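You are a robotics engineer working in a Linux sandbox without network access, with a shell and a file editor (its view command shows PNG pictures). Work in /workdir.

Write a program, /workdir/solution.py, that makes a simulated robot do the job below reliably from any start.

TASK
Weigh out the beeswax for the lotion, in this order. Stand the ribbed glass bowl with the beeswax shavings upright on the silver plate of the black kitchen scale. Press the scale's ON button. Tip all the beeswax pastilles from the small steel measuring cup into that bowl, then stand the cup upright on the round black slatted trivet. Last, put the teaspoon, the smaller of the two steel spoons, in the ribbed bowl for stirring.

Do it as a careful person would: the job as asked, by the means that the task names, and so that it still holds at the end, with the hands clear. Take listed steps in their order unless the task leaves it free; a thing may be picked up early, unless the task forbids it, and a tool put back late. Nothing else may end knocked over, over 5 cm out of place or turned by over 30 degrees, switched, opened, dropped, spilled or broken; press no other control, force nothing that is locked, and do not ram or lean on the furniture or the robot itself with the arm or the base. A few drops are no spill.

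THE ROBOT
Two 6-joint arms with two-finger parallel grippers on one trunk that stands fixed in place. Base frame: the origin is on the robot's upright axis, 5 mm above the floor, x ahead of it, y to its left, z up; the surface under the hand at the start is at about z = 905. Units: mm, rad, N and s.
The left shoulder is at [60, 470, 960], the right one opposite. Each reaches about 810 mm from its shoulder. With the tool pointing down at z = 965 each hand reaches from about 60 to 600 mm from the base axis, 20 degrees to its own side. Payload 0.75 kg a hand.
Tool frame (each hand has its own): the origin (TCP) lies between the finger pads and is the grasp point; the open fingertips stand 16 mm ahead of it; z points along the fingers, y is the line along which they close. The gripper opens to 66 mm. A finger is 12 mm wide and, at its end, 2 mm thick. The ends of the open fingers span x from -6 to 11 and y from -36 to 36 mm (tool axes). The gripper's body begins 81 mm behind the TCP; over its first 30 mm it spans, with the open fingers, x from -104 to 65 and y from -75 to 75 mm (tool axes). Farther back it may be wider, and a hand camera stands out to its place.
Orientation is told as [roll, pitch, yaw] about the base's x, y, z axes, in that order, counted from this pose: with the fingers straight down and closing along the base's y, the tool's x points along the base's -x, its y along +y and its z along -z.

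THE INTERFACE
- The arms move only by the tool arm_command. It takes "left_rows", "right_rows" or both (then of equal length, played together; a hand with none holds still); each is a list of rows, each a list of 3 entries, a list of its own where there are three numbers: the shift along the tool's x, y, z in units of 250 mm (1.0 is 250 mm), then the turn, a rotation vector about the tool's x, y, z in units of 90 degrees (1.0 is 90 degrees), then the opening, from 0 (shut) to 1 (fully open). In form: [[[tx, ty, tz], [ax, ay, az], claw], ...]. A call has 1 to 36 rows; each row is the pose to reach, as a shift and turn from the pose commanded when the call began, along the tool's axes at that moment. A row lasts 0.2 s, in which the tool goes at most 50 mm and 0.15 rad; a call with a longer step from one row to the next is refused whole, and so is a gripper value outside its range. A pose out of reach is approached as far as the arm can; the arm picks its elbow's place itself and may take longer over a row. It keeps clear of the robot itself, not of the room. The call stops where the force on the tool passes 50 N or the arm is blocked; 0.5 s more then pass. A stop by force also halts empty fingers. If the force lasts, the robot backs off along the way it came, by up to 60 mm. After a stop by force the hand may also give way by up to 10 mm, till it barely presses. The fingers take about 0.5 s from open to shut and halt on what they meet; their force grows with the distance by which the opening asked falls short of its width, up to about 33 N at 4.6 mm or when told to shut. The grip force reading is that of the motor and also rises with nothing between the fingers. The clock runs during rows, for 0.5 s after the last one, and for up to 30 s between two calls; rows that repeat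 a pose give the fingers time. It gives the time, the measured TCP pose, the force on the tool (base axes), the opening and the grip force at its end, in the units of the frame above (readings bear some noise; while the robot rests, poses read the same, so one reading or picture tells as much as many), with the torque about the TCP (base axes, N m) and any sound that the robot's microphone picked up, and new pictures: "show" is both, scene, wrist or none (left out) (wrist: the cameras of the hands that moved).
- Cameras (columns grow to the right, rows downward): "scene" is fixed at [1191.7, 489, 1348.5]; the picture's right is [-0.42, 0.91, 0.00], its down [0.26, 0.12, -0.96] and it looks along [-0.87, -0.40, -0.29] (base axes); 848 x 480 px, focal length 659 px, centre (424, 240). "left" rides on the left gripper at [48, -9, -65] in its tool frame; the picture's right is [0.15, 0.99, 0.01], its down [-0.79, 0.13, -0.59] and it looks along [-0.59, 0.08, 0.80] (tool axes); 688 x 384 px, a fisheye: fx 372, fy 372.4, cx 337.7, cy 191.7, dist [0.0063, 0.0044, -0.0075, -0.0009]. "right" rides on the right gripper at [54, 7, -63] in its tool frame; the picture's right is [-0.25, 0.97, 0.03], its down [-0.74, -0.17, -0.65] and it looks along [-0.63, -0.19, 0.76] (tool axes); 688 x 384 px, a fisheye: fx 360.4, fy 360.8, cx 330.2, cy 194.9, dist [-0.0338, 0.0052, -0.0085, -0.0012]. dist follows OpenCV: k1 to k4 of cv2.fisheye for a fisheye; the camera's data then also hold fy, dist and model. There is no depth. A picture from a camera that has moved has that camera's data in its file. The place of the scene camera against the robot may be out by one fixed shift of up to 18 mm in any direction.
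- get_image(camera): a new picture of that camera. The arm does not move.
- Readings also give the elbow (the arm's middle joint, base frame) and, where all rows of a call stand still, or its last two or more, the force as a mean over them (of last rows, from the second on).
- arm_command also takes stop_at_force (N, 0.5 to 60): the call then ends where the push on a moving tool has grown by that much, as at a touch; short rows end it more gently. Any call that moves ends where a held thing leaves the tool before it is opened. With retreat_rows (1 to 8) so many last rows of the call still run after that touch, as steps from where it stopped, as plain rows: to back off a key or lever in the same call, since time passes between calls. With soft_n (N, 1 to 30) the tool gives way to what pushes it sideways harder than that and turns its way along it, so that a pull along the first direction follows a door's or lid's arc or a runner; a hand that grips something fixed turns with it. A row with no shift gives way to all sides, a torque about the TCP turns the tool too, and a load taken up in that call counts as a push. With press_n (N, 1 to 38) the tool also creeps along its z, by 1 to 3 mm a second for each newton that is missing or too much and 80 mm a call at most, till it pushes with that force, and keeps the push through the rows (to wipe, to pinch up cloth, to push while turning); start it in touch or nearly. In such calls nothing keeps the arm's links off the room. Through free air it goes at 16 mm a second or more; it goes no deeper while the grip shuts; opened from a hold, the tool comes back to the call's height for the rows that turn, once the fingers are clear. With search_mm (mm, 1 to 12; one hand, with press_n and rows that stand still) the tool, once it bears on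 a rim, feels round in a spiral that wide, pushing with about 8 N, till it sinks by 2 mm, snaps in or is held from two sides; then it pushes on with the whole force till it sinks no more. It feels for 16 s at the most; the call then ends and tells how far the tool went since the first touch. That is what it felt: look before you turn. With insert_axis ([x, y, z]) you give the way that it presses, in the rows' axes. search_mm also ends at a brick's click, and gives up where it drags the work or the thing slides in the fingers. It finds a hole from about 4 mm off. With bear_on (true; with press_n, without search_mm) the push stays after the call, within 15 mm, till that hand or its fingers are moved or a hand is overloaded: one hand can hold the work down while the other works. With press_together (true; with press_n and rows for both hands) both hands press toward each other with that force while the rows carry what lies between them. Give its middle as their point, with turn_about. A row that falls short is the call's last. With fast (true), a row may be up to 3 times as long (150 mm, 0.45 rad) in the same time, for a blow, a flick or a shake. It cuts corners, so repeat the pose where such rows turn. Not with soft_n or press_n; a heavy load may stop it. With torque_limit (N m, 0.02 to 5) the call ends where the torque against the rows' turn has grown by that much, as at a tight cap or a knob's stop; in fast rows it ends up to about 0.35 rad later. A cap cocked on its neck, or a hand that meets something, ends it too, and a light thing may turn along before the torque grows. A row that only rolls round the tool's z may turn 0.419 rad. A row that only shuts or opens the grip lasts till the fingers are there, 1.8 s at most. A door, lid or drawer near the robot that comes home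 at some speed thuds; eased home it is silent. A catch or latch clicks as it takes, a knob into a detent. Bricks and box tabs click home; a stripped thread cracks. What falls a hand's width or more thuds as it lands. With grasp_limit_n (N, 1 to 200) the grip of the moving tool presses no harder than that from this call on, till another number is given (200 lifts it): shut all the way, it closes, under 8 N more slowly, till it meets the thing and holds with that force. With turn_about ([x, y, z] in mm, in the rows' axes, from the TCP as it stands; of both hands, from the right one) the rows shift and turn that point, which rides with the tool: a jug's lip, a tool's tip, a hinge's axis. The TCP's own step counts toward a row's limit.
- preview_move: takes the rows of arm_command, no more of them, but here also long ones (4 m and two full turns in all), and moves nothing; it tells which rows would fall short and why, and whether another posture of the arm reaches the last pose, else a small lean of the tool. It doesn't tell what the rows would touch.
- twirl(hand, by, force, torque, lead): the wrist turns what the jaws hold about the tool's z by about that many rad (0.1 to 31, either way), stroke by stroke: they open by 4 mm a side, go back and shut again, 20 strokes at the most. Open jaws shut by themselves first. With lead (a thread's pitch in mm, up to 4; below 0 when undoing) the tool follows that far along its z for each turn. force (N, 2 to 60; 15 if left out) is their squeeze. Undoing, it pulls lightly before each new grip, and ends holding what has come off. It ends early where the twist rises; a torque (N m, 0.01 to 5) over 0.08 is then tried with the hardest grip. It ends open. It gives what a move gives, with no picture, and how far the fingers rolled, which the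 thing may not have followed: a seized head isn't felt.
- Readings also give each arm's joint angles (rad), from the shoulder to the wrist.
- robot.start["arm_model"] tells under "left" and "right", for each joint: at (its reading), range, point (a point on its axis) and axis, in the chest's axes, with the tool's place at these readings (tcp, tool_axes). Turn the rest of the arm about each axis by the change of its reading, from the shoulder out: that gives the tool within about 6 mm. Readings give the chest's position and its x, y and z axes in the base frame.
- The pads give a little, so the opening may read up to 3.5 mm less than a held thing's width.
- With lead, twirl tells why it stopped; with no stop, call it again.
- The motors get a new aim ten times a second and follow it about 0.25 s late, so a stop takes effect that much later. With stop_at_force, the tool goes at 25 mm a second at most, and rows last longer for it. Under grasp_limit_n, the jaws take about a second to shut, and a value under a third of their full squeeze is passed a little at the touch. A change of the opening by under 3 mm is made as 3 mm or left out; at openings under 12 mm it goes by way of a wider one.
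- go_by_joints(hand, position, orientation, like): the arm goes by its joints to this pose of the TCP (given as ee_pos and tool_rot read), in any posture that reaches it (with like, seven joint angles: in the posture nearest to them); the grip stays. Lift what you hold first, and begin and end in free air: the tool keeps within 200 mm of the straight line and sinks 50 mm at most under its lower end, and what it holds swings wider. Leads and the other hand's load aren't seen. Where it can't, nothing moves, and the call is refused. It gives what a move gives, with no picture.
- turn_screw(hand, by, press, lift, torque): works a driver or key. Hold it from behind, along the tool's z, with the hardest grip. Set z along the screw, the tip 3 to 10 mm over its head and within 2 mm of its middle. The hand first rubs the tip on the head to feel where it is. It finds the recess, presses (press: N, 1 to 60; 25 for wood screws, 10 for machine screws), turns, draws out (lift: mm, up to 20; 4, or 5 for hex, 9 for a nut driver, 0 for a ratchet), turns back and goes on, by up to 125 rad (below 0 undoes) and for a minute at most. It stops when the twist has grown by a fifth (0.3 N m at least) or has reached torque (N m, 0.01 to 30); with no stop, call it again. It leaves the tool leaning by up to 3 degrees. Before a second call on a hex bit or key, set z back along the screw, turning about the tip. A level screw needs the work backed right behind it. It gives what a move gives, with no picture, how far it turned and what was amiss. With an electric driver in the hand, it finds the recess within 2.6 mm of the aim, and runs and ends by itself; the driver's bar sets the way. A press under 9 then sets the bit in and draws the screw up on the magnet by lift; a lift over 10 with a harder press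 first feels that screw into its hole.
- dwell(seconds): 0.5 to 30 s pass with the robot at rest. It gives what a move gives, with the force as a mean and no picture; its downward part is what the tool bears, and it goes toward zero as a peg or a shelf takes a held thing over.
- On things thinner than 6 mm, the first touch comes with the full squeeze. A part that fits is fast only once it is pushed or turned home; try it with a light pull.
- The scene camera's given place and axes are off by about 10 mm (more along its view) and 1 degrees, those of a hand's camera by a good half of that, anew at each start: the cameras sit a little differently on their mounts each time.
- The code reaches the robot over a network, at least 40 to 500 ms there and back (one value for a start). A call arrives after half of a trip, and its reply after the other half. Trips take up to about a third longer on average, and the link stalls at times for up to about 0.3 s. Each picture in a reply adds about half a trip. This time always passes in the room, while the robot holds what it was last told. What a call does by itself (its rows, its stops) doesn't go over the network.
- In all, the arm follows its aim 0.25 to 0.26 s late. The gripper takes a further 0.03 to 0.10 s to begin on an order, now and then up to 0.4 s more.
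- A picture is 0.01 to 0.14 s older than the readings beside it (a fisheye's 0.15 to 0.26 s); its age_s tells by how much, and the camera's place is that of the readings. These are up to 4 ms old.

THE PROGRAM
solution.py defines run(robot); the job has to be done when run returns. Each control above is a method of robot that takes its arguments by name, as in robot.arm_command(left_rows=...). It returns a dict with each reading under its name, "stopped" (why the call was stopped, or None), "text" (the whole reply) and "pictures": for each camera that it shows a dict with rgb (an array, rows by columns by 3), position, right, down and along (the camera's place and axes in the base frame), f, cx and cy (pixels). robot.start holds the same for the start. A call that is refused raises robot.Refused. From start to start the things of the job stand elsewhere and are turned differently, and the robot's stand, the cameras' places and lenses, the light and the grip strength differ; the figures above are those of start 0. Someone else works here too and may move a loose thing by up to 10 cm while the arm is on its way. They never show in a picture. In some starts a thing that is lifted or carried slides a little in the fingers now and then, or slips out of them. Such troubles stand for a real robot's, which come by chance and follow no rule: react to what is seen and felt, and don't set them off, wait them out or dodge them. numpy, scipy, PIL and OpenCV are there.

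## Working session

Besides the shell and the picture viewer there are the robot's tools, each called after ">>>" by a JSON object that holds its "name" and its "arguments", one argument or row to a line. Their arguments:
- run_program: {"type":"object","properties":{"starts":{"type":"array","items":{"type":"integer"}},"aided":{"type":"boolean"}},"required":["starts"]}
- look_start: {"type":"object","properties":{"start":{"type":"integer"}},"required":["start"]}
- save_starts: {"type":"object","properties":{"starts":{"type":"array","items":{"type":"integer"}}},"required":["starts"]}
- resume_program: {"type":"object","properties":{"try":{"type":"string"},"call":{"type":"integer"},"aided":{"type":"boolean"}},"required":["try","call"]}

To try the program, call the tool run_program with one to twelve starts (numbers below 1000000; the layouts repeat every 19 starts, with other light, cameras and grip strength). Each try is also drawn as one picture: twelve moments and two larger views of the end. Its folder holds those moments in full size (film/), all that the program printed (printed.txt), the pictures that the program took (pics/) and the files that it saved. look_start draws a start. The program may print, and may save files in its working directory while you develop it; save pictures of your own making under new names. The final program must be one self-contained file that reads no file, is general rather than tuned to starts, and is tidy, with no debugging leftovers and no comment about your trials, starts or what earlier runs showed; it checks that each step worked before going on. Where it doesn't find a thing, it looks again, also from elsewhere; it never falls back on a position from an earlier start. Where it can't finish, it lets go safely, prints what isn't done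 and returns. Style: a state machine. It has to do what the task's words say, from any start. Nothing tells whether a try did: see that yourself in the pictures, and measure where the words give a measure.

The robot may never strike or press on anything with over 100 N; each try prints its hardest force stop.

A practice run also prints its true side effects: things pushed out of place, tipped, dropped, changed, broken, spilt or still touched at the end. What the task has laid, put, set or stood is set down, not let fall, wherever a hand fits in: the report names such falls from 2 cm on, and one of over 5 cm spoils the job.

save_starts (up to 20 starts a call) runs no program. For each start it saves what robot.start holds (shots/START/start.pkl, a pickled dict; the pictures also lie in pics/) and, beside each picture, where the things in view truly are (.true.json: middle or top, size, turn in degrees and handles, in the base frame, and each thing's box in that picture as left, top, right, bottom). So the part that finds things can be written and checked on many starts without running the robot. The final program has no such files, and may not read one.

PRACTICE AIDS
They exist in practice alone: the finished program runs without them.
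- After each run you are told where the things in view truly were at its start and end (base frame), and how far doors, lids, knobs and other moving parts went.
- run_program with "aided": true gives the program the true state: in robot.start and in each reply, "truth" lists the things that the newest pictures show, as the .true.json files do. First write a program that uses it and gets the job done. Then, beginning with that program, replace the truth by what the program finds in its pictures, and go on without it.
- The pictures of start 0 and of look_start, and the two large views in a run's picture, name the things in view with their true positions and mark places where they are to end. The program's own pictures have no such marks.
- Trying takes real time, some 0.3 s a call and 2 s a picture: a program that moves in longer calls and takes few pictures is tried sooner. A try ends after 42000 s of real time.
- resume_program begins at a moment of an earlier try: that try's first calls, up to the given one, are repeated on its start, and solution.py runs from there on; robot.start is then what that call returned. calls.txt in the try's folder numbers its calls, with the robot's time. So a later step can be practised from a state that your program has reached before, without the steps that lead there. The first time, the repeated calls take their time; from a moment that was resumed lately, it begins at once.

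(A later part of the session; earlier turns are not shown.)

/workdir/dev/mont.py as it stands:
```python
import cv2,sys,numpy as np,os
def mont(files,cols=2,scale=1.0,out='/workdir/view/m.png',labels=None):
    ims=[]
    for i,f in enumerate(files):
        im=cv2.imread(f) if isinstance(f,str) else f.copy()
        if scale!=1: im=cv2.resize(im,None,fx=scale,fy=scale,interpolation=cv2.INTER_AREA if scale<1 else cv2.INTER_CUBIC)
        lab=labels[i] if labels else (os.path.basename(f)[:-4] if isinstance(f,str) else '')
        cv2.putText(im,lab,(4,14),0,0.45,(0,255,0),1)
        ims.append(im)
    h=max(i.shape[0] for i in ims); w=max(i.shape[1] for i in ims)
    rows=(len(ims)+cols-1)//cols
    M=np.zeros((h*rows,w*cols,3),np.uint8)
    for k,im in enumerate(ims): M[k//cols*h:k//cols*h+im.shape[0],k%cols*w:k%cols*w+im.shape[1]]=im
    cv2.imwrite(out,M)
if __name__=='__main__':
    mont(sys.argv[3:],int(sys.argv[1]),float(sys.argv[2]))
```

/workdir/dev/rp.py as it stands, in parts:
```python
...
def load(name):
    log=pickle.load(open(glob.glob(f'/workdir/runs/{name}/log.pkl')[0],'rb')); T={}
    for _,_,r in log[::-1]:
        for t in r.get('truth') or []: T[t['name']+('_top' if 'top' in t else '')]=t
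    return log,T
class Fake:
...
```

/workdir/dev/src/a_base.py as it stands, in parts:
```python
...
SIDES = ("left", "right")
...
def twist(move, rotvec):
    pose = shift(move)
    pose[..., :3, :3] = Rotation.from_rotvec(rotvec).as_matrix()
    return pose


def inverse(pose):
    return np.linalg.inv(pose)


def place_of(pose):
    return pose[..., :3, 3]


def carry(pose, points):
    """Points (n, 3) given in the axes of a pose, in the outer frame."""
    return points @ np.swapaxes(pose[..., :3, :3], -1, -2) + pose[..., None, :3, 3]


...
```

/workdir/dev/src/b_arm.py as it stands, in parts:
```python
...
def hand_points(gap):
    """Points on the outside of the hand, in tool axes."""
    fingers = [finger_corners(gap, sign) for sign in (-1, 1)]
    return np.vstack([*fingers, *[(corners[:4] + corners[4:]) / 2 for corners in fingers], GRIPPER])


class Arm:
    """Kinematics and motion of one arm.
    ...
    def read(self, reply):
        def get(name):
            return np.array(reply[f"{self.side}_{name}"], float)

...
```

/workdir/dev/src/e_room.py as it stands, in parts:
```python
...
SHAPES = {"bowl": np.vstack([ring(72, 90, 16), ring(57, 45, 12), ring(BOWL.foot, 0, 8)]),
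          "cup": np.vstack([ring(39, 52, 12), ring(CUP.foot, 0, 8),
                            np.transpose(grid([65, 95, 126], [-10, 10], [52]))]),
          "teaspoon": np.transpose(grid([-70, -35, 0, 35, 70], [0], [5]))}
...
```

```bash
cd /workdir; cat dev/src/g_plan.py
```

```text
# ------------------------------------------------------------------ planning
# A grip is the tool's pose in the frame of the thing that it holds. Planning
# rates many grips and goals at once and takes the cheapest.

NO_WAY = 1000.0  # cost of a pose that is out of reach or runs into something
NEW_GRIP = 3.0  # cost of setting a thing down to take it anew
HOVER = 45.0  # height over a grip from which the fingers come down
EASY_REACH = {"bowl": 650, "cup": 635, "teaspoon": 520}  # from the shoulder
POUR_TILT = 125 * DEG
SPOON_SLOPE = 27 * DEG
FIRM_SLANT, FAR_SLANT = 40 * DEG, 60 * DEG  # a cup creeps in fingers that slant more than the first


def cheapest(options, what):
    """The best of rated options."""
    choices, costs = options
    if costs.min() >= NO_WAY:
        raise Retry(f"there is no way {what}")
    return choices[costs.argmin()]


def short_of(value, wanted, least):
    """No cost at the wanted value, 1 at the least one, too much below that."""
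    return (np.maximum(wanted - value, 0) / (wanted - least)) ** 2 + NO_WAY * (value < least)


def strain(arm, tools, load=0.0):
    """Cost of tool poses for an arm; a straight elbow reads friction as force."""
    q = arm.solve(tools)
    slack = np.minimum(q - arm.low, arm.high - q)
    return (3 * short_of(slack[..., 2], 0.6, 0.08 + 0.6 * load)
            + short_of(slack[..., [0, 1, 4, 5]].min(-1), 0.3, 0.06)
            + short_of(-np.abs(q[..., 3]), -1.3, -2.2) + 0.03 * q[..., 5] ** 2)


def crowding(room, tools, gap, without=()):
    """Cost of tool poses for nearness to things, known or not."""
    points = carry(tools, hand_points(gap))
    body = points[..., -len(GRIPPER):, 2].min(-1) - room.counter
    return 3 * short_of(room.clearance(points, without), 25, -2) + short_of(body, 85, 8)


def lifted(arm, poses, height):
    """Poses raised by a height and drawn in so far that the arm need not stretch."""
    inward = unit((arm.shoulder - place_of(poses)) * LEVEL)
    return shift(height * (Z + 0.2 * inward)) @ poses


def rim_grips(vessel, most_slant):
    """Grips on a vessel's wall, the fingers slanting along it, and their costs."""
    azimuth, slant, side = grid(around(36), np.arange(0, most_slant + DEG, 5 * DEG), [1, -1])
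    spread = np.tan(slant + 11.5 * DEG)
    depth = np.minimum(vessel.depth, vessel.chord / spread)[:, None]
    chord = depth * spread[:, None]
    radius = vessel.wall - chord ** 2 / (16 * vessel.wall)
    grips = (turn("z", azimuth) @ shift(radius * X + vessel.height * Z) @ turn("y", vessel.lean)
             @ turn("z", side * np.pi / 2) @ shift(chord / 2 * X - depth * Z)
             @ turn("y", np.pi - slant) @ shift(-TIP))
    costs = (slant / (40 * DEG)) ** 3
    if vessel is CUP:  # the outer finger has to miss the handle
        from_handle = np.abs(wrap(side * azimuth - 0.4 * slant)) - 0.4 * slant
        costs += short_of(from_handle, 65 * DEG, 42 * DEG) + 1.5 * (slant > FIRM_SLANT - DEG)
    return grips, costs


def spoon_grips():
    """Grips across the teaspoon's handle with the very fingertips, and their costs."""
    along, slant, sway, side = grid([-20, -10, 0], np.arange(-10, 41, 10) * DEG,
                                    np.arange(-10, 11, 5) * DEG, [0, np.pi])
    tip = along[:, None] * X + (1.5 + 5 * np.abs(np.sin(slant)) + 10 * np.abs(sway))[:, None] * Z
    grips = shift(tip) @ turn("z", side) @ turn("x", sway) @ turn("y", np.pi - slant) @ shift(-TIP)
    return grips, (slant / (25 * DEG)) ** 2 + (sway / (7 * DEG)) ** 2 + (along / 20 + 0.5) ** 2


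def stand_cost(arm, room, name, poses, grips):
    """Cost of taking or leaving a thing at poses with grips."""
    tools = poses @ grips
    return (np.maximum(strain(arm, tools, MASS[name]), strain(arm, lifted(arm, tools, HOVER), MASS[name]))
            + crowding(room, tools, JAW[name], [name]))


def stand_options(arm, room, name, support, grip):
    """Poses of a vessel on a support, turned all ways, and their costs."""
    poses = room.poses[support] @ turn("z", around(36))
    spin = np.abs(wrap(bearing(poses[:, :3, 0]) - bearing(room.poses[name][:3, 0])))
    free = room.clearance(carry(poses, SHAPES[name]), [name, support])
    return poses, stand_cost(arm, room, name, poses, grip) + 0.2 * spin + short_of(free, 25, -10)


def pour_poses(arm, bowl, grip, way, tilt):
    """Poses of the cup as it tilts over the bowl.

    A way is the lip's bearing from the handle, the bearing toward which the cup
    tips, and how far the lip moves up and toward the hand to give the hand room.
    """
    lip, direction, leeway = np.moveaxis(way, -1, 0)
    fingers = (turn("z", direction) @ turn("y", POUR_TILT) @ turn("z", -lip) @ grip)[..., :3, 2]
    inward = unit((arm.shoulder - place_of(bowl)) * LEVEL)
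    upright = np.maximum(np.cos(tilt), 0)[..., None]
    spout = (place_of(bowl) + (BOWL.height + 16 + CUP.height * upright) * Z + 60 * upright ** 2 * inward
             - 16 * heading(direction) + leeway[..., None] * (0.5 * Z - unit(fingers * LEVEL)))
    return (shift(spout) @ turn("z", direction) @ turn("y", tilt)
            @ shift([-CUP.rim, 0, -CUP.height]) @ turn("z", -lip))


def pour_options(arm, room, grip):
    """Ways to pour with a grip, and their costs."""
    from_fingers, direction, leeway = grid(np.arange(80, 281, 20) * DEG, around(24), [0, 13, 26])
    lip = wrap(bearing(place_of(grip)) + from_fingers)
    ways = np.stack([lip, direction, leeway], 1)
    cups = pour_poses(arm, room.poses["bowl"], grip, ways[:, None], np.linspace(0, POUR_TILT, 8))
    swing = np.abs(np.diff(arm.solve(cups @ grip), axis=1)).max((1, 2))
    costs = (strain(arm, cups @ grip, MASS["cup"]).max(1) + short_of(np.abs(lip), 90 * DEG, 55 * DEG)
             + short_of(-swing, -0.3, -0.8) + (leeway / 20) ** 2)
    good = costs < NO_WAY
    free = room.clearance(carry(cups[good], SHAPES["cup"]), ["cup"]).min(1)
    costs[good] += crowding(room, cups[good] @ grip, 6, ["cup"]).max(1) + short_of(free, 15, 8)
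    return ways, costs


def spoon_options(arm, room, grip):
    """Poses of the teaspoon leaning in the bowl, and their costs."""
    poses = (shift(place_of(room.poses["bowl"])) @ turn("z", around(36)) @ shift([-22, 0, 63])
             @ turn("y", SPOON_SLOPE))
    tools = poses @ grip
    free = room.clearance(carry(tools, GRIPPER), ["teaspoon"])
    return poses, (np.maximum(strain(arm, tools), strain(arm, lifted(arm, tools, 65)))
                   + 3 * short_of(free, 25, 5))


def onward_cost(arm, room, name, target, grip):
    """Cost of the best way to bring a thing to its target in this grip."""
    if target != "bowl":
        return stand_options(arm, room, name, target, grip)[1].min()
    if name == "cup":
        to_trivet = onward_cost(arm, room, name, "trivet", grip)
        return pour_options(arm, room, grip)[1].min() + min(to_trivet, NEW_GRIP)
    return spoon_options(arm, room, grip)[1].min()


def grips_for(name, most_slant):
    return spoon_grips() if name == "teaspoon" else rim_grips(VESSELS[name], most_slant)


def choose_grip(arms, room, name, target):
    """The arm and the grip with which to take a thing to its target, and the cost."""
    grips, liking = grips_for(name, FIRM_SLANT if target == "bowl" else FAR_SLANT)
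    best = (None, None, NO_WAY)
    for arm in arms:
        costs = liking + stand_cost(arm, room, name, room.poses[name], grips)
        for index in np.argsort(costs)[:60]:
            if costs[index] >= best[2]:
                break
            total = costs[index] + onward_cost(arm, room, name, target, grips[index])
            if total < best[2]:
                best = (arm, grips[index], total)
    return best


def choose_relay(arms, room, name, target):
    """Arm, grip and goal for shifting a thing to where it is better to take, and the cost there."""
    grips, liking = grips_for(name, FAR_SLANT)
    start = room.poses[name]
    direction, distance, spin = grid(around(24), [30, 55, 80, 110, 150], np.arange(-60, 61, 30) * DEG)
    moves = distance[:, None] * heading(direction)
    spots = shift(moves + (room.counter - start[2, 3]) * Z) @ start @ turn("z", spin)
    free = room.clearance(carry(spots, SHAPES[name]), [name])
    effort = distance / 80 + spin ** 2 + 2 * short_of(free, 40, 8) + NO_WAY * ~room.is_bare(spots, name)
    best = (None, None, None, NO_WAY)
    for taker in arms:
        rough = effort + np.maximum(norm(place_of(spots) - taker.shoulder) - EASY_REACH[name], 0) / 12
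        for index in np.argsort(rough)[:10]:
            trial = replace(room, poses={**room.poses, name: spots[index]})
            later = effort[index] + choose_grip([taker], trial, name, target)[2]
            for arm in arms if later < best[3] else ():
                costs = liking + np.maximum(*[stand_cost(arm, room, name, pose, grips)
                                              for pose in (start, spots[index])])
                if costs.min() < NO_WAY and later + 0.1 * costs.min() < best[3]:
                    best = (arm, grips[costs.argmin()], spots[index], later + 0.1 * costs.min())
    return best


def carry_poses(arm, room, name, grip, goal):
    """The lowest clear, level way for a held thing from where it is to over its goal."""
    start = arm.target @ inverse(grip)
    ends = np.array([start, goal])
    yaws = bearing(ends[:, :3, 0])
    tilts = turn("z", -yaws) @ shift(-place_of(ends)) @ ends
    short = wrap(yaws[1] - yaws[0])
    ways = []
    for spin, rise in zip(*grid([short, short - np.copysign(2 * np.pi, short)], np.arange(0, 121, 8))):
        first, last = (place_of(lifted(arm, end, ends[:, 2, 3].max() + rise - end[2, 3])) for end in ends)
        t = np.r_[0, eased(max(norm(last - first), 200 * abs(spin), 200 * norm(rotvec_between(*tilts))) / 18)]
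        poses = shift(first + t[:, None] * (last - first)) @ turn("z", yaws[0] + t * spin) @ between(*tilts, t)
        points = carry(poses, np.vstack([SHAPES[name], carry(grip, hand_points(6))]))
        free = room.clearance(points, [name]) + np.maximum(12 - 0.3 * t * norm(last - first), 0)
        swing = np.abs(np.diff(arm.solve(poses @ grip), axis=0)).max()
        ways.append((strain(arm, poses @ grip, MASS[name] / 2).max() + short_of(-swing, -0.3, -0.8)
                     + 0.1 * short_of(free.min(), 12, 10) + rise / 8 + abs(spin), poses))
    return min(ways, key=lambda way: way[0])[1]


def press_options(arm, room):
    """Tool poses with the shut fingertips on the ON button, and their costs."""
    button = place_of(room.poses["scale"] @ shift(ON_BUTTON))
    azimuth, tilt, roll = grid(around(24), np.arange(15, 46, 5) * DEG, np.arange(-90, 91, 30) * DEG)
    tools = tool_pose(button, azimuth, tilt, roll) @ shift(-TIP - 3 * X)
    return tools, (np.maximum(strain(arm, tools), strain(arm, tools @ shift(-70 * Z)))
                   + crowding(room, shift(12 * Z) @ tools, 0, ["scale"]) + tilt ** 2 + 0.5 * roll ** 2)


def look_options(arm, room, point, distance, wish):
    """Tool poses that show a point between the open fingers, and their costs."""
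    eye = place_of(arm.bracket @ arm.mount)
    sight = unit(TIP + 8 * X - eye)
    swerve, tilt, roll = grid(np.arange(-90, 91, 15) * DEG, np.arange(-30, 51, 5) * DEG,
                              np.arange(-60, 61, 30) * DEG)
    tools = (tool_pose(point, bearing(point - arm.shoulder) + swerve, tilt, roll)
             @ shift(-eye - distance * sight))
    free = room.clearance(carry(tools, hand_points(MAX_GAP)))
    return tools, (0.3 * strain(arm, tools) + short_of(free, 50, 20)
                   + 8 * norm(tools[:, :3, :3] @ sight - unit(wish)) ** 2)
```

```bash
cd /workdir; cat dev/src/i_job.py; cat dev/aid_eyes.py dev/aid.py dev/wrap.py dev/build_aided.sh
```

```text
# ------------------------------------------------------------------- the job

class State(Enum):
    SURVEY = auto()
    TAKE_BOWL = auto()
    STAND_BOWL = auto()
    CHECK_BOWL = auto()
    SWITCH_ON = auto()
    TAKE_CUP = auto()
    POUR = auto()
    TAKE_EMPTY_CUP = auto()
    STAND_CUP = auto()
    CHECK_CUP = auto()
    TAKE_TEASPOON = auto()
    LAY_TEASPOON = auto()
    CHECK_TEASPOON = auto()
    DONE = auto()


# The states that begin with a thing in the hand, and the states that take it.
TAKE_FOR = {State.STAND_BOWL: State.TAKE_BOWL, State.POUR: State.TAKE_CUP,
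            State.STAND_CUP: State.TAKE_EMPTY_CUP, State.LAY_TEASPOON: State.TAKE_TEASPOON}
# Each part of the task, with the state that confirms it.
PARTS = ((State.CHECK_BOWL, "standing the ribbed bowl on the scale"),
         (State.SWITCH_ON, "switching the scale on"),
         (State.CHECK_CUP, "tipping the pastilles into the bowl and standing the cup on the trivet"),
         (State.CHECK_TEASPOON, "putting the teaspoon in the bowl"))
MOST_VISITS = 6  # to any one state
HELD_GAP = (0.6, 14.0)  # openings that tell of a wall or a handle between the shut fingers


@dataclass
class Hold:
    arm: Arm
    name: str
    grip: np.ndarray
    origin: np.ndarray  # the pose from which the thing was taken


class Job:
    """The state machine: each state is a method that returns the next state."""

    def __init__(self, robot):
        self.troubles = (Retry, robot.Refused)
        self.arms = [Arm(robot, side) for side in SIDES]
        self.room = Room()
        self.eyes = Eyes(robot, self.arms, self.room)
        self.hold = None

    def run(self):
        state, visits = State.SURVEY, Counter()
        while state is not State.DONE and visits[state] < MOST_VISITS:
            visits[state] += 1
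            try:
                state = getattr(self, state.name.lower())()
            except self.troubles as trouble:
                print(f"{state.name}: {trouble}")
                state = self.recover(state)
        self.withdraw()
        undone = [part for check, part in PARTS if check.value >= state.value]
        print("Not done: " + "; ".join(undone) if undone else "The job is done.")

    def recover(self, state):
        """Repeat the state, or take the thing anew if it has left the fingers."""
        if self.hold and self.hold.arm.gap < HELD_GAP[0]:
            with suppress(*self.troubles):
                self.let_go()
        return state if self.hold else TAKE_FOR.get(state, state)

    def withdraw(self):
        """Put back what is still held, and take both hands clear."""
        for step in (self.put_back, self.set_down_here):
            with suppress(*self.troubles):
                step()
        for arm in self.arms:
            with suppress(*self.troubles):
                self.eyes.park(arm)

    # States

    def survey(self):
        self.eyes.survey()
        return State.TAKE_BOWL

    def take_bowl(self):
        self.take("bowl", "scale")
        return State.STAND_BOWL

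    def stand_bowl(self):
        self.stand_on("scale")
        return State.CHECK_BOWL

    def check_bowl(self):
        if not self.stands_on("bowl", "scale", 11):
            return State.TAKE_BOWL
        return State.SWITCH_ON

    def switch_on(self):
        arm = min(self.arms, key=lambda one: press_options(one, self.room)[1].min())
        if self.eyes.scale_is_on(arm):
            return State.TAKE_CUP
        press = cheapest(press_options(arm, self.room), "to the ON button")
        press = self.approach(arm, "scale", inverse(self.room.poses["scale"]) @ press)
        arm.set_opening(0)
        arm.line(shift(12 * Z) @ press, step=10)
        arm.settle()
        for depth in np.arange(-6, 17, 2):
            arm.line(shift(-depth * Z) @ press, step=3)
            if "click" in arm.heard or arm.lag > 9:
                break
        arm.line(shift(-1.5 * Z) @ arm.target, step=3)
        arm.line(shift(14 * Z) @ press, step=7)
        arm.line(arm.target @ shift(-50 * Z))
        return State.SWITCH_ON

    def take_cup(self):
        self.eyes.locate("trivet")
        self.take("cup", "bowl")
        return State.POUR

    def pour(self):
        arm, grip = self.hold.arm, self.hold.grip
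        way = cheapest(pour_options(arm, self.room, grip), "to pour")
        self.convey(pour_poses(arm, self.room.poses["bowl"], grip, way, np.zeros(())))
        tilts = np.r_[0:80 * DEG:5 * DEG, 80 * DEG:POUR_TILT:2 * DEG]
        shakes = POUR_TILT - np.array([0, 0, 0, 0, 5, 0, 5, 0, 5, 0, 0, 0, 0]) * DEG
        cups = pour_poses(arm, self.room.poses["bowl"], grip, way, np.r_[tilts, shakes, POUR_TILT:0:24j])
        arm.follow(cups @ self.hold.grip)
        if onward_cost(arm, self.room, "cup", "trivet", self.hold.grip) < NO_WAY:
            return State.STAND_CUP
        return State.TAKE_EMPTY_CUP

    def take_empty_cup(self):
        self.take("cup", "trivet")
        return State.STAND_CUP

    def stand_cup(self):
        self.stand_on("trivet")
        return State.CHECK_CUP

    def check_cup(self):
        stands = self.stands_on("cup", "trivet", 24)
        if not self.eyes.cup_is_empty():
            return State.TAKE_CUP
        return State.TAKE_TEASPOON if stands else State.TAKE_EMPTY_CUP

    def take_teaspoon(self):
        self.take("teaspoon", "bowl")
        return State.LAY_TEASPOON

    def lay_teaspoon(self):
        goal = cheapest(spoon_options(self.hold.arm, self.room, self.hold.grip), "into the bowl")
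        self.convey(lifted(self.hold.arm, goal, 65))
        self.set_down(goal, margin=14)
        return State.CHECK_TEASPOON

    def check_teaspoon(self):
        return State.DONE if self.eyes.spoon_is_in_bowl() else State.TAKE_TEASPOON

    # Handling

    def take(self, name, target):
        """Pick a thing up, after shifting it to a better place if need be."""
        self.put_back()
        for shifts_left in (2, 1, 0):
            self.eyes.locate(name, choose_grip(self.arms, self.room, name, target)[0])
            arm, grip, cost = choose_grip(self.arms, self.room, name, target)
            if cost < 6 or not shifts_left:
                break
            mover, hold, spot, cost_there = choose_relay(self.arms, self.room, name, target)
            if cost_there + 1.5 > cost:
                break
            self.grasp(mover, name, hold)
            self.convey(shift(10 * Z) @ spot)
            self.set_down(spot)
        if arm is None:
            raise Retry(f"there is no way to take the {name}")
        self.eyes.locate(target, arm)
        self.grasp(arm, name, grip)

    def approach(self, arm, name, grip):
        """Look at a thing from just short of a grip; gives the tool's pose in that grip."""
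        self.eyes.move(arm, lifted(arm, self.room.poses[name] @ grip @ shift(-60 * Z), 12))
        arm.settle(3)
        self.eyes.confirm(name, arm)
        return self.room.poses[name] @ grip

    def grasp(self, arm, name, grip):
        tool = self.approach(arm, name, grip)
        arm.line(lifted(arm, tool, 36), opening=JAW[name])
        arm.settle(3)
        arm.line(tool, step=7)
        blocked = arm.lag > 7
        if not blocked:
            arm.settle(rounds=2)
            arm.set_opening(12)
            arm.set_opening(0)
        if blocked or not HELD_GAP[0] < arm.gap < HELD_GAP[1]:
            arm.set_opening(JAW[name])
            arm.line(lifted(arm, tool, HOVER), step=10)
            raise Retry(f"the fingers missed the {name}")
        self.hold = Hold(arm, name, grip, self.room.poses[name])
        arm.load = MASS[name]
        arm.line(lifted(arm, tool, 22), step=6)
        self.check_hold()

    def check_hold(self):
        """See how the thing now sits in the fingers."""
        hold = self.hold
        if hold.arm.gap < HELD_GAP[0]:
            raise Retry(f"the {hold.name} has left the fingers")
        hold.grip = self.eyes.grip_on(hold.name, hold.arm, hold.grip)
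        self.room.poses[hold.name] = hold.arm.pose @ inverse(hold.grip)

    def convey(self, goal):
        arm, grip = self.hold.arm, self.hold.grip
        poses = carry_poses(arm, self.room, self.hold.name, grip, goal)
        arm.line(poses[0], step=14, grip=grip)
        arm.settle(4)
        arm.follow(poses @ grip)
        arm.line(goal, step=14, grip=grip)
        self.check_hold()

    def set_down(self, goal, margin=6):
        """Lower the held thing by touch, within a margin of the goal's height, and let go."""
        arm, grip = self.hold.arm, self.hold.grip
        arm.line(shift((margin + 2) * Z) @ goal, step=8, grip=grip)
        arm.settle()
        for height in np.arange(margin - 2, -margin - 5, -3):
            arm.line(shift(height * Z) @ goal, step=4, grip=grip)
            if arm.lag > 3:
                break
        self.let_go()

    def let_go(self):
        hold, self.hold = self.hold, None
        arm = hold.arm
        self.room.poses[hold.name] = arm.pose @ inverse(hold.grip)
        arm.load = 0.0
        arm.line(arm.target, opening=arm.gap + 7)
        arm.set_opening(0.8 * JAW[hold.name])
        arm.line(lifted(arm, arm.target, HOVER), step=9)

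    def put_back(self):
        if self.hold:
            self.convey(shift(12 * Z) @ self.hold.origin)
            self.set_down(self.hold.origin)

    def set_down_here(self):
        if self.hold:
            here = self.hold.arm.target @ inverse(self.hold.grip)
            half = (here[2, 3] - self.room.counter) / 2
            self.set_down(shift(-half * Z) @ here, margin=half)

    def stand_on(self, support):
        hold = self.hold
        self.check_hold()
        goal = cheapest(stand_options(hold.arm, self.room, hold.name, support, hold.grip), f"onto the {support}")
        self.convey(shift(16 * Z) @ goal)
        self.set_down(goal)

    def stands_on(self, name, support, tolerance):
        self.eyes.locate_pair(name, support)
        offset = norm(place_of(self.room.poses[name] - self.room.poses[support]))
        if offset > tolerance:
            print(f"The {name} stands {offset:.0f} mm off the middle of the {support}.")
        return offset <= tolerance


def run(robot):
    Job(robot).run()
NAMES = dict(bowl='ribbed glass bowl', cup='measuring cup', teaspoon='teaspoon', scale='scale plate_top', trivet='trivet_top')
FOCUS = dict(bowl=70 * Z, cup=45 * Z + 20 * X, teaspoon=5 * Z, scale=-25 * X, trivet=0 * Z)
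class Eyes:
    def __init__(s, robot, arms, room): s.robot, s.arms, s.room, s.cal, s.busy = robot, arms, room, Calibration(arms), None
    def park(s, arm): arm.travel(tool_pose(arm.shoulder + [240, 0, 230], 0, 0), s.room.counter + 180)
    def move(s, arm, pose):
        if s.busy not in (None, arm): s.park(s.busy)
        s.busy = arm; arm.opening = MAX_GAP; arm.travel(pose, s.room.counter + 170)
    def snap(s, arm, tag, name=None):
        arm.play([], hold=1); v = View(s.robot.get_image(camera=arm.side)['pictures'][arm.side], arm); n = len(REC.log) - 1
        REC.log[-1][1]['tag'] = (tag, name)
        if tag != 'survey': s.robot.get_image(camera='scene')
        if name: print(n, arm.side, tag, name, 'gap', arm.gap, 'slant', (np.arccos(-arm.pose[2, 2]) / DEG).round(), [TRUTH[NAMES[name]].get(k) for k in ('centre', 'top', 'tilt', 'yaw') if k in TRUTH[NAMES[name]]])
        return v
    def true(s, name): return shift((s.cal.counter - TRUTH['scale plate_top']['top'][2] + PLATE_HEIGHT) * Z) @ room_from(TRUTH).poses[name]
    def survey(s):
        allv = []
        for arm in s.arms:
            inw = -np.sign(arm.shoulder[1]); views = [View(s.robot.start['pictures'][arm.side], arm)]
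            for az, r, h, tilt, roll in ((-20, 290, 270, 5, 0), (-5, 390, 215, 8, 10), (25, 390, 215, 8, -25), (50, 420, 200, 10, -20), (60, 260, 250, 15, 10), (30, 260, 280, 5, 10)):
                az = az * DEG * inw
                s.move(arm, tool_pose(arm.shoulder + r * heading(az) + h * Z, az, tilt * DEG, -roll * DEG * inw)); views.append(s.snap(arm, 'survey'))
            s.cal.find_fingers(views); allv += views
        for v in allv: s.cal.add(v)
        s.cal.solve((30, 8, 2, 1)); s.room.counter = s.cal.counter; room_from(TRUTH, s.room)
        print('counter', s.cal.counter, TRUTH['teaspoon']['foot_top_z'], np.median(np.abs(s.cal.misfit(s.cal.values))))
    def look(s, arm, point, tag, name, d=235, wish=-Z):
        arm = arm or min(s.arms, key=lambda a: norm(a.shoulder - point))
        s.move(arm, cheapest(look_options(arm, s.room, point, d, wish), 'to look')); s.cal.add(s.snap(arm, tag, name)); s.cal.solve(); s.room.counter = s.cal.counter
    def locate(s, name, arm=None):
        s.look(arm, place_of(s.room.poses[name] @ shift(FOCUS[name])), 'locate', name); s.room.poses[name] = s.true(name)
    def locate_pair(s, name, support):
        s.look(s.busy, place_of(s.room.poses[support]) + 30 * Z, 'pair', name, 260, -Z + .25 * s.room.poses['scale'][:3, 0] * (name == 'bowl'))
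        for n in (name, support): s.room.poses[n] = s.true(n)
        print('   offset', place_of(s.room.poses[name] - s.room.poses[support]))
    def confirm(s, name, arm):
        s.snap(arm, 'confirm', name); old = s.room.poses[name]; new = s.true(name)
        if name == 'bowl': new[:3, :3] = old[:3, :3]
        s.room.poses[name] = new
        if norm(place_of(new - old)) > 12: raise Retry(f'the {name} has been moved')
    def grip_on(s, name, arm, grip):
        s.snap(arm, 'held', name); REC.log[-2][1]['grip'] = grip
        c = dict(bowl=45 * Z, cup=26 * Z + 43.5 * X, teaspoon=7 * Z)[name]
        now = arm.pose @ inverse(grip) @ shift(c); t = s.true(name) @ shift(c)
        print('   in hand', place_of(t - now).round(1), (wrap(bearing(t[:3, 0]) - bearing(now[:3, 0])) / DEG).round())
        new = shift(place_of(t)) @ turn('z', bearing(t[:3, 0]) - bearing(now[:3, 0])) @ shift(-place_of(now)) @ now @ shift(-c)
        return inverse(new) @ arm.pose
    def scale_is_on(s, arm):
        sc = s.room.poses['scale']; s.look(arm, place_of(sc @ shift(DISPLAY)), 'display', 'scale', 210, .5 * sc[:3, 0] - Z); s.room.poses['scale'] = s.true('scale')
        return any('click' in str(r.get('heard')) for _, _, r in REC.log)
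    def cup_is_empty(s): return True
    def spoon_is_in_bowl(s):
        s.look(s.busy, place_of(s.room.poses['bowl']) + 60 * Z, 'spoon_in', 'teaspoon'); s.scale_is_on(s.busy); return True
def room_from(T, room=None):
    """Development only: fill a Room from the truth."""
    z = T['scale plate_top']['top'][2] - PLATE_HEIGHT
    room = room or Room(z)
    def P(n, dz=0, dyaw=0):
        t = T[n]; return shift(np.array(t.get('centre', t.get('top'))) + dz * Z) @ turn('z', (t['yaw'] + dyaw) * DEG)
    room.poses = dict(bowl=P('ribbed glass bowl', -45), scale=P('scale plate_top', 0, 90), cup=P('measuring cup', -26) @ shift(-43.5 * X), trivet=P('trivet_top'), teaspoon=P('teaspoon', -7))
    room.others = []
    b = place_of(room.poses['bowl'])
    for n, d in (('coconut oil bowl', (-105, -85)), ('shea butter bowl', (30, -147))):
        c = T[n]['centre'][:2] if n in T else b[:2] + d
        room.others.append((c[0], c[1], z + 69, 63.5, 0.3))
    return room


# ---- development wrapper
import sys as _sys, pickle as _pickle, traceback as _tb, time as _time
np.set_printoptions(precision=2, suppress=True, linewidth=220)
TRUTH = {}
class _Rec:
    def __init__(s, robot):
        s._r = robot; s.start = robot.start; s.Refused = robot.Refused; s.log = [('start', {}, robot.start)]; s._t(robot.start)
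        for c in ('scene', 'left', 'right'):
            if c not in s.start['pictures']:
                r = robot.get_image(camera=c); s.start['pictures'].update(r['pictures']); s._t(r)
    def _t(s, r):
        for t in r.get('truth') or []: TRUTH[t['name'] + ('_top' if 'top' in t else '')] = t
    def __getattr__(s, n):
        f = getattr(s._r, n)
        def g(**k):
            try: r = f(**k)
            except s.Refused as e:
                s.log.append((n, k, {'refused': str(e)})); print('   REFUSED', n, e); raise
            s.log.append((n, k, r)); s._t(r)
            if r.get('stopped'): print('   STOPPED call', len(s.log) - 1, r['stopped'])
            for l in r.get('text', '').splitlines():
                if 'sound' in l or 'heard' in l: print('   call', len(s.log) - 1, l)
            return r
        return g
_run = run
def run(robot):
    out = _sys.stdout; _sys.stdout = open('log.txt', 'w', buffering=1); rec = _Rec(robot); globals()['REC'] = rec
    try: _run(rec)
    except Exception: _tb.print_exc(file=_sys.stdout)
    finally:
        print('cpu', round(_time.process_time()))
        _pickle.dump(rec.log, open('log.pkl', 'wb')); _sys.stdout.close(); _sys.stdout = out
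        print(''.join(l[:150] for l in open('log.txt').readlines()[-2:]))
cd /workdir; cat dev/src/[a-e]*.py dev/src/g_*.py dev/aid.py dev/aid_eyes.py dev/src/i_*.py dev/wrap.py > solution.py
```

```bash
cd /workdir; cat runs/014_start27/log.txt | cut -c1-200; cat dev/show.py dev/rp.py dev/tr.py; ls runs/014_start27
```

```text
counter 901.0884184158945 [902.0, 917.0] 0.30188543346479213
42 right locate bowl gap 66.1 slant 10.0 [[558.0, -273.0, 947.0], 0, -86.0]
46 right locate scale gap 66.1 slant 10.0 [[473.0, -93.0, 922.0], -89.0]
52 right confirm bowl gap 66.1 slant 17.0 [[558.0, -273.0, 947.0], 0, -86.0]
64 right held bowl gap 4.5 slant 16.0 [[555.0, -267.0, 955.0], 6, -75.0]
   in hand [ 2.4 10.5 -3. ] 11.0
67 right held bowl gap 4.5 slant 16.0 [[555.0, -267.0, 955.0], 6, -75.0]
   in hand [ 0. -0.  0.] 0.0
74 right held bowl gap 4.5 slant 17.0 [[470.0, -96.0, 980.0], 5, -79.0]
   in hand [-2.4 -2.  -0.7] -0.0
90 right pair bowl gap 65.8 slant 15.0 [[476.0, -93.0, 967.0], 0, -79.0]
   offset [3. 0. 0.]
95 left display scale gap 66.1 slant 25.0 [[473.0, -93.0, 922.0], -89.0]
99 left confirm scale gap 66.1 slant 30.0 [[473.0, -93.0, 922.0], -89.0]
   call 108 heard: click
114 left display scale gap 65.8 slant 25.0 [[473.0, -93.0, 922.0], -89.0]
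118 left locate trivet gap 65.8 slant 25.0 [[412.0, 138.0, 920.0], -18.0]
123 right locate cup gap 65.8 slant 30.0 [[684.0, -114.0, 928.0], 0, 6.0]
129 right confirm cup gap 65.8 slant 35.0 [[684.0, -114.0, 928.0], 0, 6.0]
139 right held cup gap 3.1 slant 34.0 [[687.0, -120.0, 951.0], 6, -8.0]
   in hand [ 6.5 -2.8  6.9] -14.0
146 right held cup gap 2.8 slant 35.0 [[658.0, -164.0, 942.0], 12, 4.0]
   in hand [ 3.  -1.   2.8] -2.0
159 right locate cup gap 66.1 slant 25.0 [[647.0, -157.0, 928.0], 0, 16.0]
163 right locate bowl gap 66.1 slant 15.0 [[476.0, -93.0, 967.0], 0, -79.0]
167 right confirm cup gap 66.1 slant 35.0 [[647.0, -157.0, 928.0], 0, 16.0]
177 right held cup gap 3.1 slant 35.0 [[652.0, -166.0, 948.0], 11, -11.0]
   in hand [ 9.8 -7.6  5.3] -27.0
184 right held cup gap 3.1 slant 35.0 [[497.0, -147.0, 1055.0], 11, 31.0]
   in hand [ 3.1 -1.1 -0.6] 0.0
193 right held cup gap 3.1 slant 35.0 [[646.0, -157.0, 938.0], 11, 16.0]
   in hand [0.1 0.2 0.3] -0.0
202 right locate cup gap 66.1 slant 20.0 [[648.0, -157.0, 928.0], 0, 15.0]
206 right locate trivet gap 66.1 slant 29.0 [[412.0, 138.0, 920.0], -18.0]
211 right confirm cup gap 66.1 slant 50.0 [[648.0, -157.0, 928.0], 0, 15.0]
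221 right held cup gap 3.5 slant 50.0 [[656.0, -165.0, 954.0], 18, -12.0]
   in hand [11.2 -5.2  9.8] -27.0
224 right held cup gap 3.5 slant 50.0 [[656.0, -165.0, 954.0], 18, -12.0]
   in hand [ 0. -0.  0.] 0.0
   call 228 heard: click
231 right held cup gap 3.5 slant 50.0 [[452.0, 129.0, 962.0], 19, -9.0]
   in hand [-3.8 -1.2 -1.9] -1.0
244 right pair cup gap 66.1 slant 33.0 [[452.0, 107.0, 946.0], 0, -37.0]
   offset [ 5.26 -4.82  0.  ]
248 right locate teaspoon gap 66.1 slant 23.0 [[405.0, -265.0, 909.0], 0, 3.0]
252 right locate bowl gap 66.1 slant 18.0 [[422.0, -85.0, 967.0], 1, -51.0]
260 right confirm teaspoon gap 66.1 slant 3.0 [[405.0, -265.0, 909.0], 0, 3.0]
   STOPPED call 267 stopped in row 8 (right hand): the force on the tool passed its limit at 60 N (the readings are from after the stop); the commanded pose is now the measured one
TAKE_TEASPOON: the right arm was stopped: stopped in row 8 (right hand): the force on the tool passed its limit at 60 N (the readings are from after the stop); the commanded pose is now the measured o
272 right locate teaspoon gap 65.8 slant 25.0 [[405.0, -265.0, 909.0], 0, 3.0]
276 right locate bowl gap 65.8 slant 9.0 [[422.0, -85.0, 967.0], 1, -51.0]
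282 right confirm teaspoon gap 65.8 slant 0.0 [[405.0, -265.0, 909.0], 0, 3.0]
292 right held teaspoon gap 5.6 slant 0.0 [[399.0, -266.0, 929.0], 14, 1.0]
   in hand [-0.9  2.   0.9] -2.0
298 right held teaspoon gap 5.6 slant 26.0 [[424.0, -74.0, 1054.0], 30, -130.0]
   in hand [-0.3  6.5  1. ] -0.0
319 right spoon_in teaspoon gap 66.1 slant 10.0 [[431.0, -67.0, 977.0], 93, -139.0]
323 right display scale gap 66.1 slant 25.0 [[473.0, -93.0, 922.0], -89.0]
The job is done.
cpu 34
import sys
from rp import *
log,T=load(sys.argv[1]); cols=int(sys.argv[2]); sc=float(sys.argv[3]); ims=[];lab=[]
for a in sys.argv[4:]:
    i=int(a)
    for s,p in log[i][2]['pictures'].items():
        im=bgr(np.asarray(p['rgb'],np.float32)); ims.append(cv2.resize(im,(688,384)) if s=='scene' else im); lab.append(f'{i} {s}')
mont(ims,cols,sc,labels=lab)
import pickle,glob,sys,time as _time
import numpy as np
np.set_printoptions(precision=2, suppress=True, linewidth=220)
from mont import mont
for _f in sorted(glob.glob('/workdir/dev/src/*.py')): exec(compile(open(_f).read(),_f,'exec'))
def load(name):
    log=pickle.load(open(glob.glob(f'/workdir/runs/{name}/log.pkl')[0],'rb')); T={}
    for _,_,r in log[::-1]:
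        for t in r.get('truth') or []: T[t['name']+('_top' if 'top' in t else '')]=t
    return log,T
class Fake:
    def __init__(s,log): s.start=log[0][2]
def bgr(rgb,gain=None):
    g=gain or 200/np.percentile(rgb,90)
    return np.clip(rgb[...,::-1]*g,0,255).astype(np.uint8).copy()
def views_of(log):
    arms={s:Arm(Fake(log),s) for s in SIDES}; V=[]
    for i,(n,k,r) in enumerate(log):
        if 'left_ee_pos' in r: [a.read(r) for a in arms.values()]
        for s,p in r.get('pictures',{}).items():
            v=View(p,arms.get(s)); v.call=i; V.append(v)
    return list(arms.values()),V
import json,glob,sys
def truth(s):
    T={}
    for c in ('scene','left','right'):
        for t in json.load(open(f'/workdir/shots/{s}/pics/000_{c}.true.json'))['things']:
            n=t['name']+('_top' if 'top' in t else '')
            T[n]=t
    return T
if __name__=='__main__':
    names=set()
    for s in range(19): names|=set(truth(s))
    for n in sorted(names):
        print(n)
        for s in range(19):
            t=truth(s).get(n)
            if t: print('  ',s,t.get('centre',t.get('top')),t.get('size'),t.get('yaw'),t.get('foot_top_z'),t.get('handles'), t.get('tilt'))
calls.txt
film
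film.png
log.pkl
log.txt
pics
printed.txt
solution.py
```

```bash
cd /workdir/dev; python show.py 014_start27 2 0.9 225 232 231 245; sed -n 224,234p ../runs/014_start27/calls.txt | cut -c1-200; sed -n 264,270p ../runs/014_start27/calls.txt | cut -c1-200; ls ../runs/014_start27/film
```

```text
224 308.3 s get_image
225 308.5 s get_image
226 311.0 s arm_command
227 311.8 s arm_command
228 317.0 s arm_command
229 319.4 s arm_command
230 320.2 s arm_command
231 320.2 s get_image
232 320.5 s get_image
233 321.8 s arm_command
234 322.6 s arm_command
264 366.2 s arm_command
265 367.0 s arm_command
266 367.8 s arm_command
267 369.9 s arm_command
268 372.8 s arm_command
269 373.6 s go_by_joints
270 377.8 s arm_command
00_0s.png
01_56s.png
02_81s.png
03_111s.png
04_149s.png
05_196s.png
06_243s.png
07_308s.png
08_344s.png
09_385s.png
10_419s.png
11_459s.png
```

View /workdir/view/m.png

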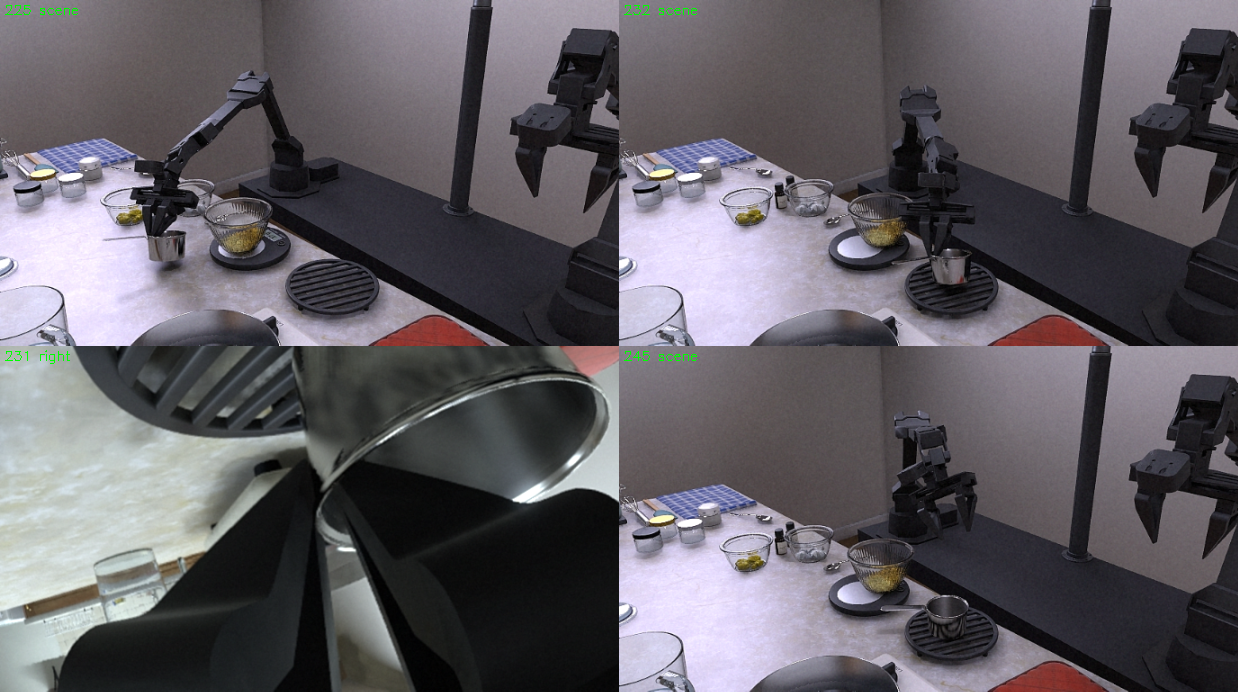

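```bash
cd /workdir/dev; cat > t16.py <<'E'
from rp import *
log,T=load('014_start27')
arms={s:Arm(Fake(log),s) for s in SIDES}; a=arms['right']
grip=log[224][1]['grip']
for i in range(226,231):
    a.read(log[i-1][2]); base=a.reading
    print('call',i, 'start',place_of(base), log[i][2].get('right_contact_force'))
    for r in log[i][1]['right_rows']:
        P=base@twist(np.array(r[0])*250,np.array(r[1])*np.pi/2)
        cup=P@inverse(grip); pts=carry(cup,SHAPES['cup']); h=carry(P,hand_points(6))
        def cl(p):
            d=np.maximum(p[:,2]-1012,np.hypot(p[:,0]-476,p[:,1]+93)-72); return d.min().round(),p[d.argmin()].round(), d.argmin()
        print('   ',place_of(P).round(),place_of(cup).round(),cl(pts),cl(h))
for i in range(261,269):
    r=log[i][2]; print(i,log[i][0],r.get('right_ee_pos'),r.get('right_contact_force'),r.get('right_finger_gap'),r.get('right_joint angles'),r.get('right_tool_rot'))
    if i==267: print(np.array([np.r_[np.array(x[0])*250,x[1],x[2]] for x in log[i][1]['right_rows']]))
E
python t16.py
```

```text
Traceback (most recent call last):
  File "/workdir/dev/t16.py", line 6, in <module>
    a.read(log[i-1][2]); base=a.reading
    ~~~~~~^^^^^^^^^^^^^
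  File "/workdir/dev/src/b_arm.py", line 110, in read
    roll, pitch, yaw = get("tool_rot")
                       ~~~^^^^^^^^^^^^
  File "/workdir/dev/src/b_arm.py", line 108, in get
    return np.array(reply[f"{self.side}_{name}"], float)
                    ~~~~~^^^^^^^^^^^^^^^^^^^^^^^
KeyError: 'right_tool_rot'
```

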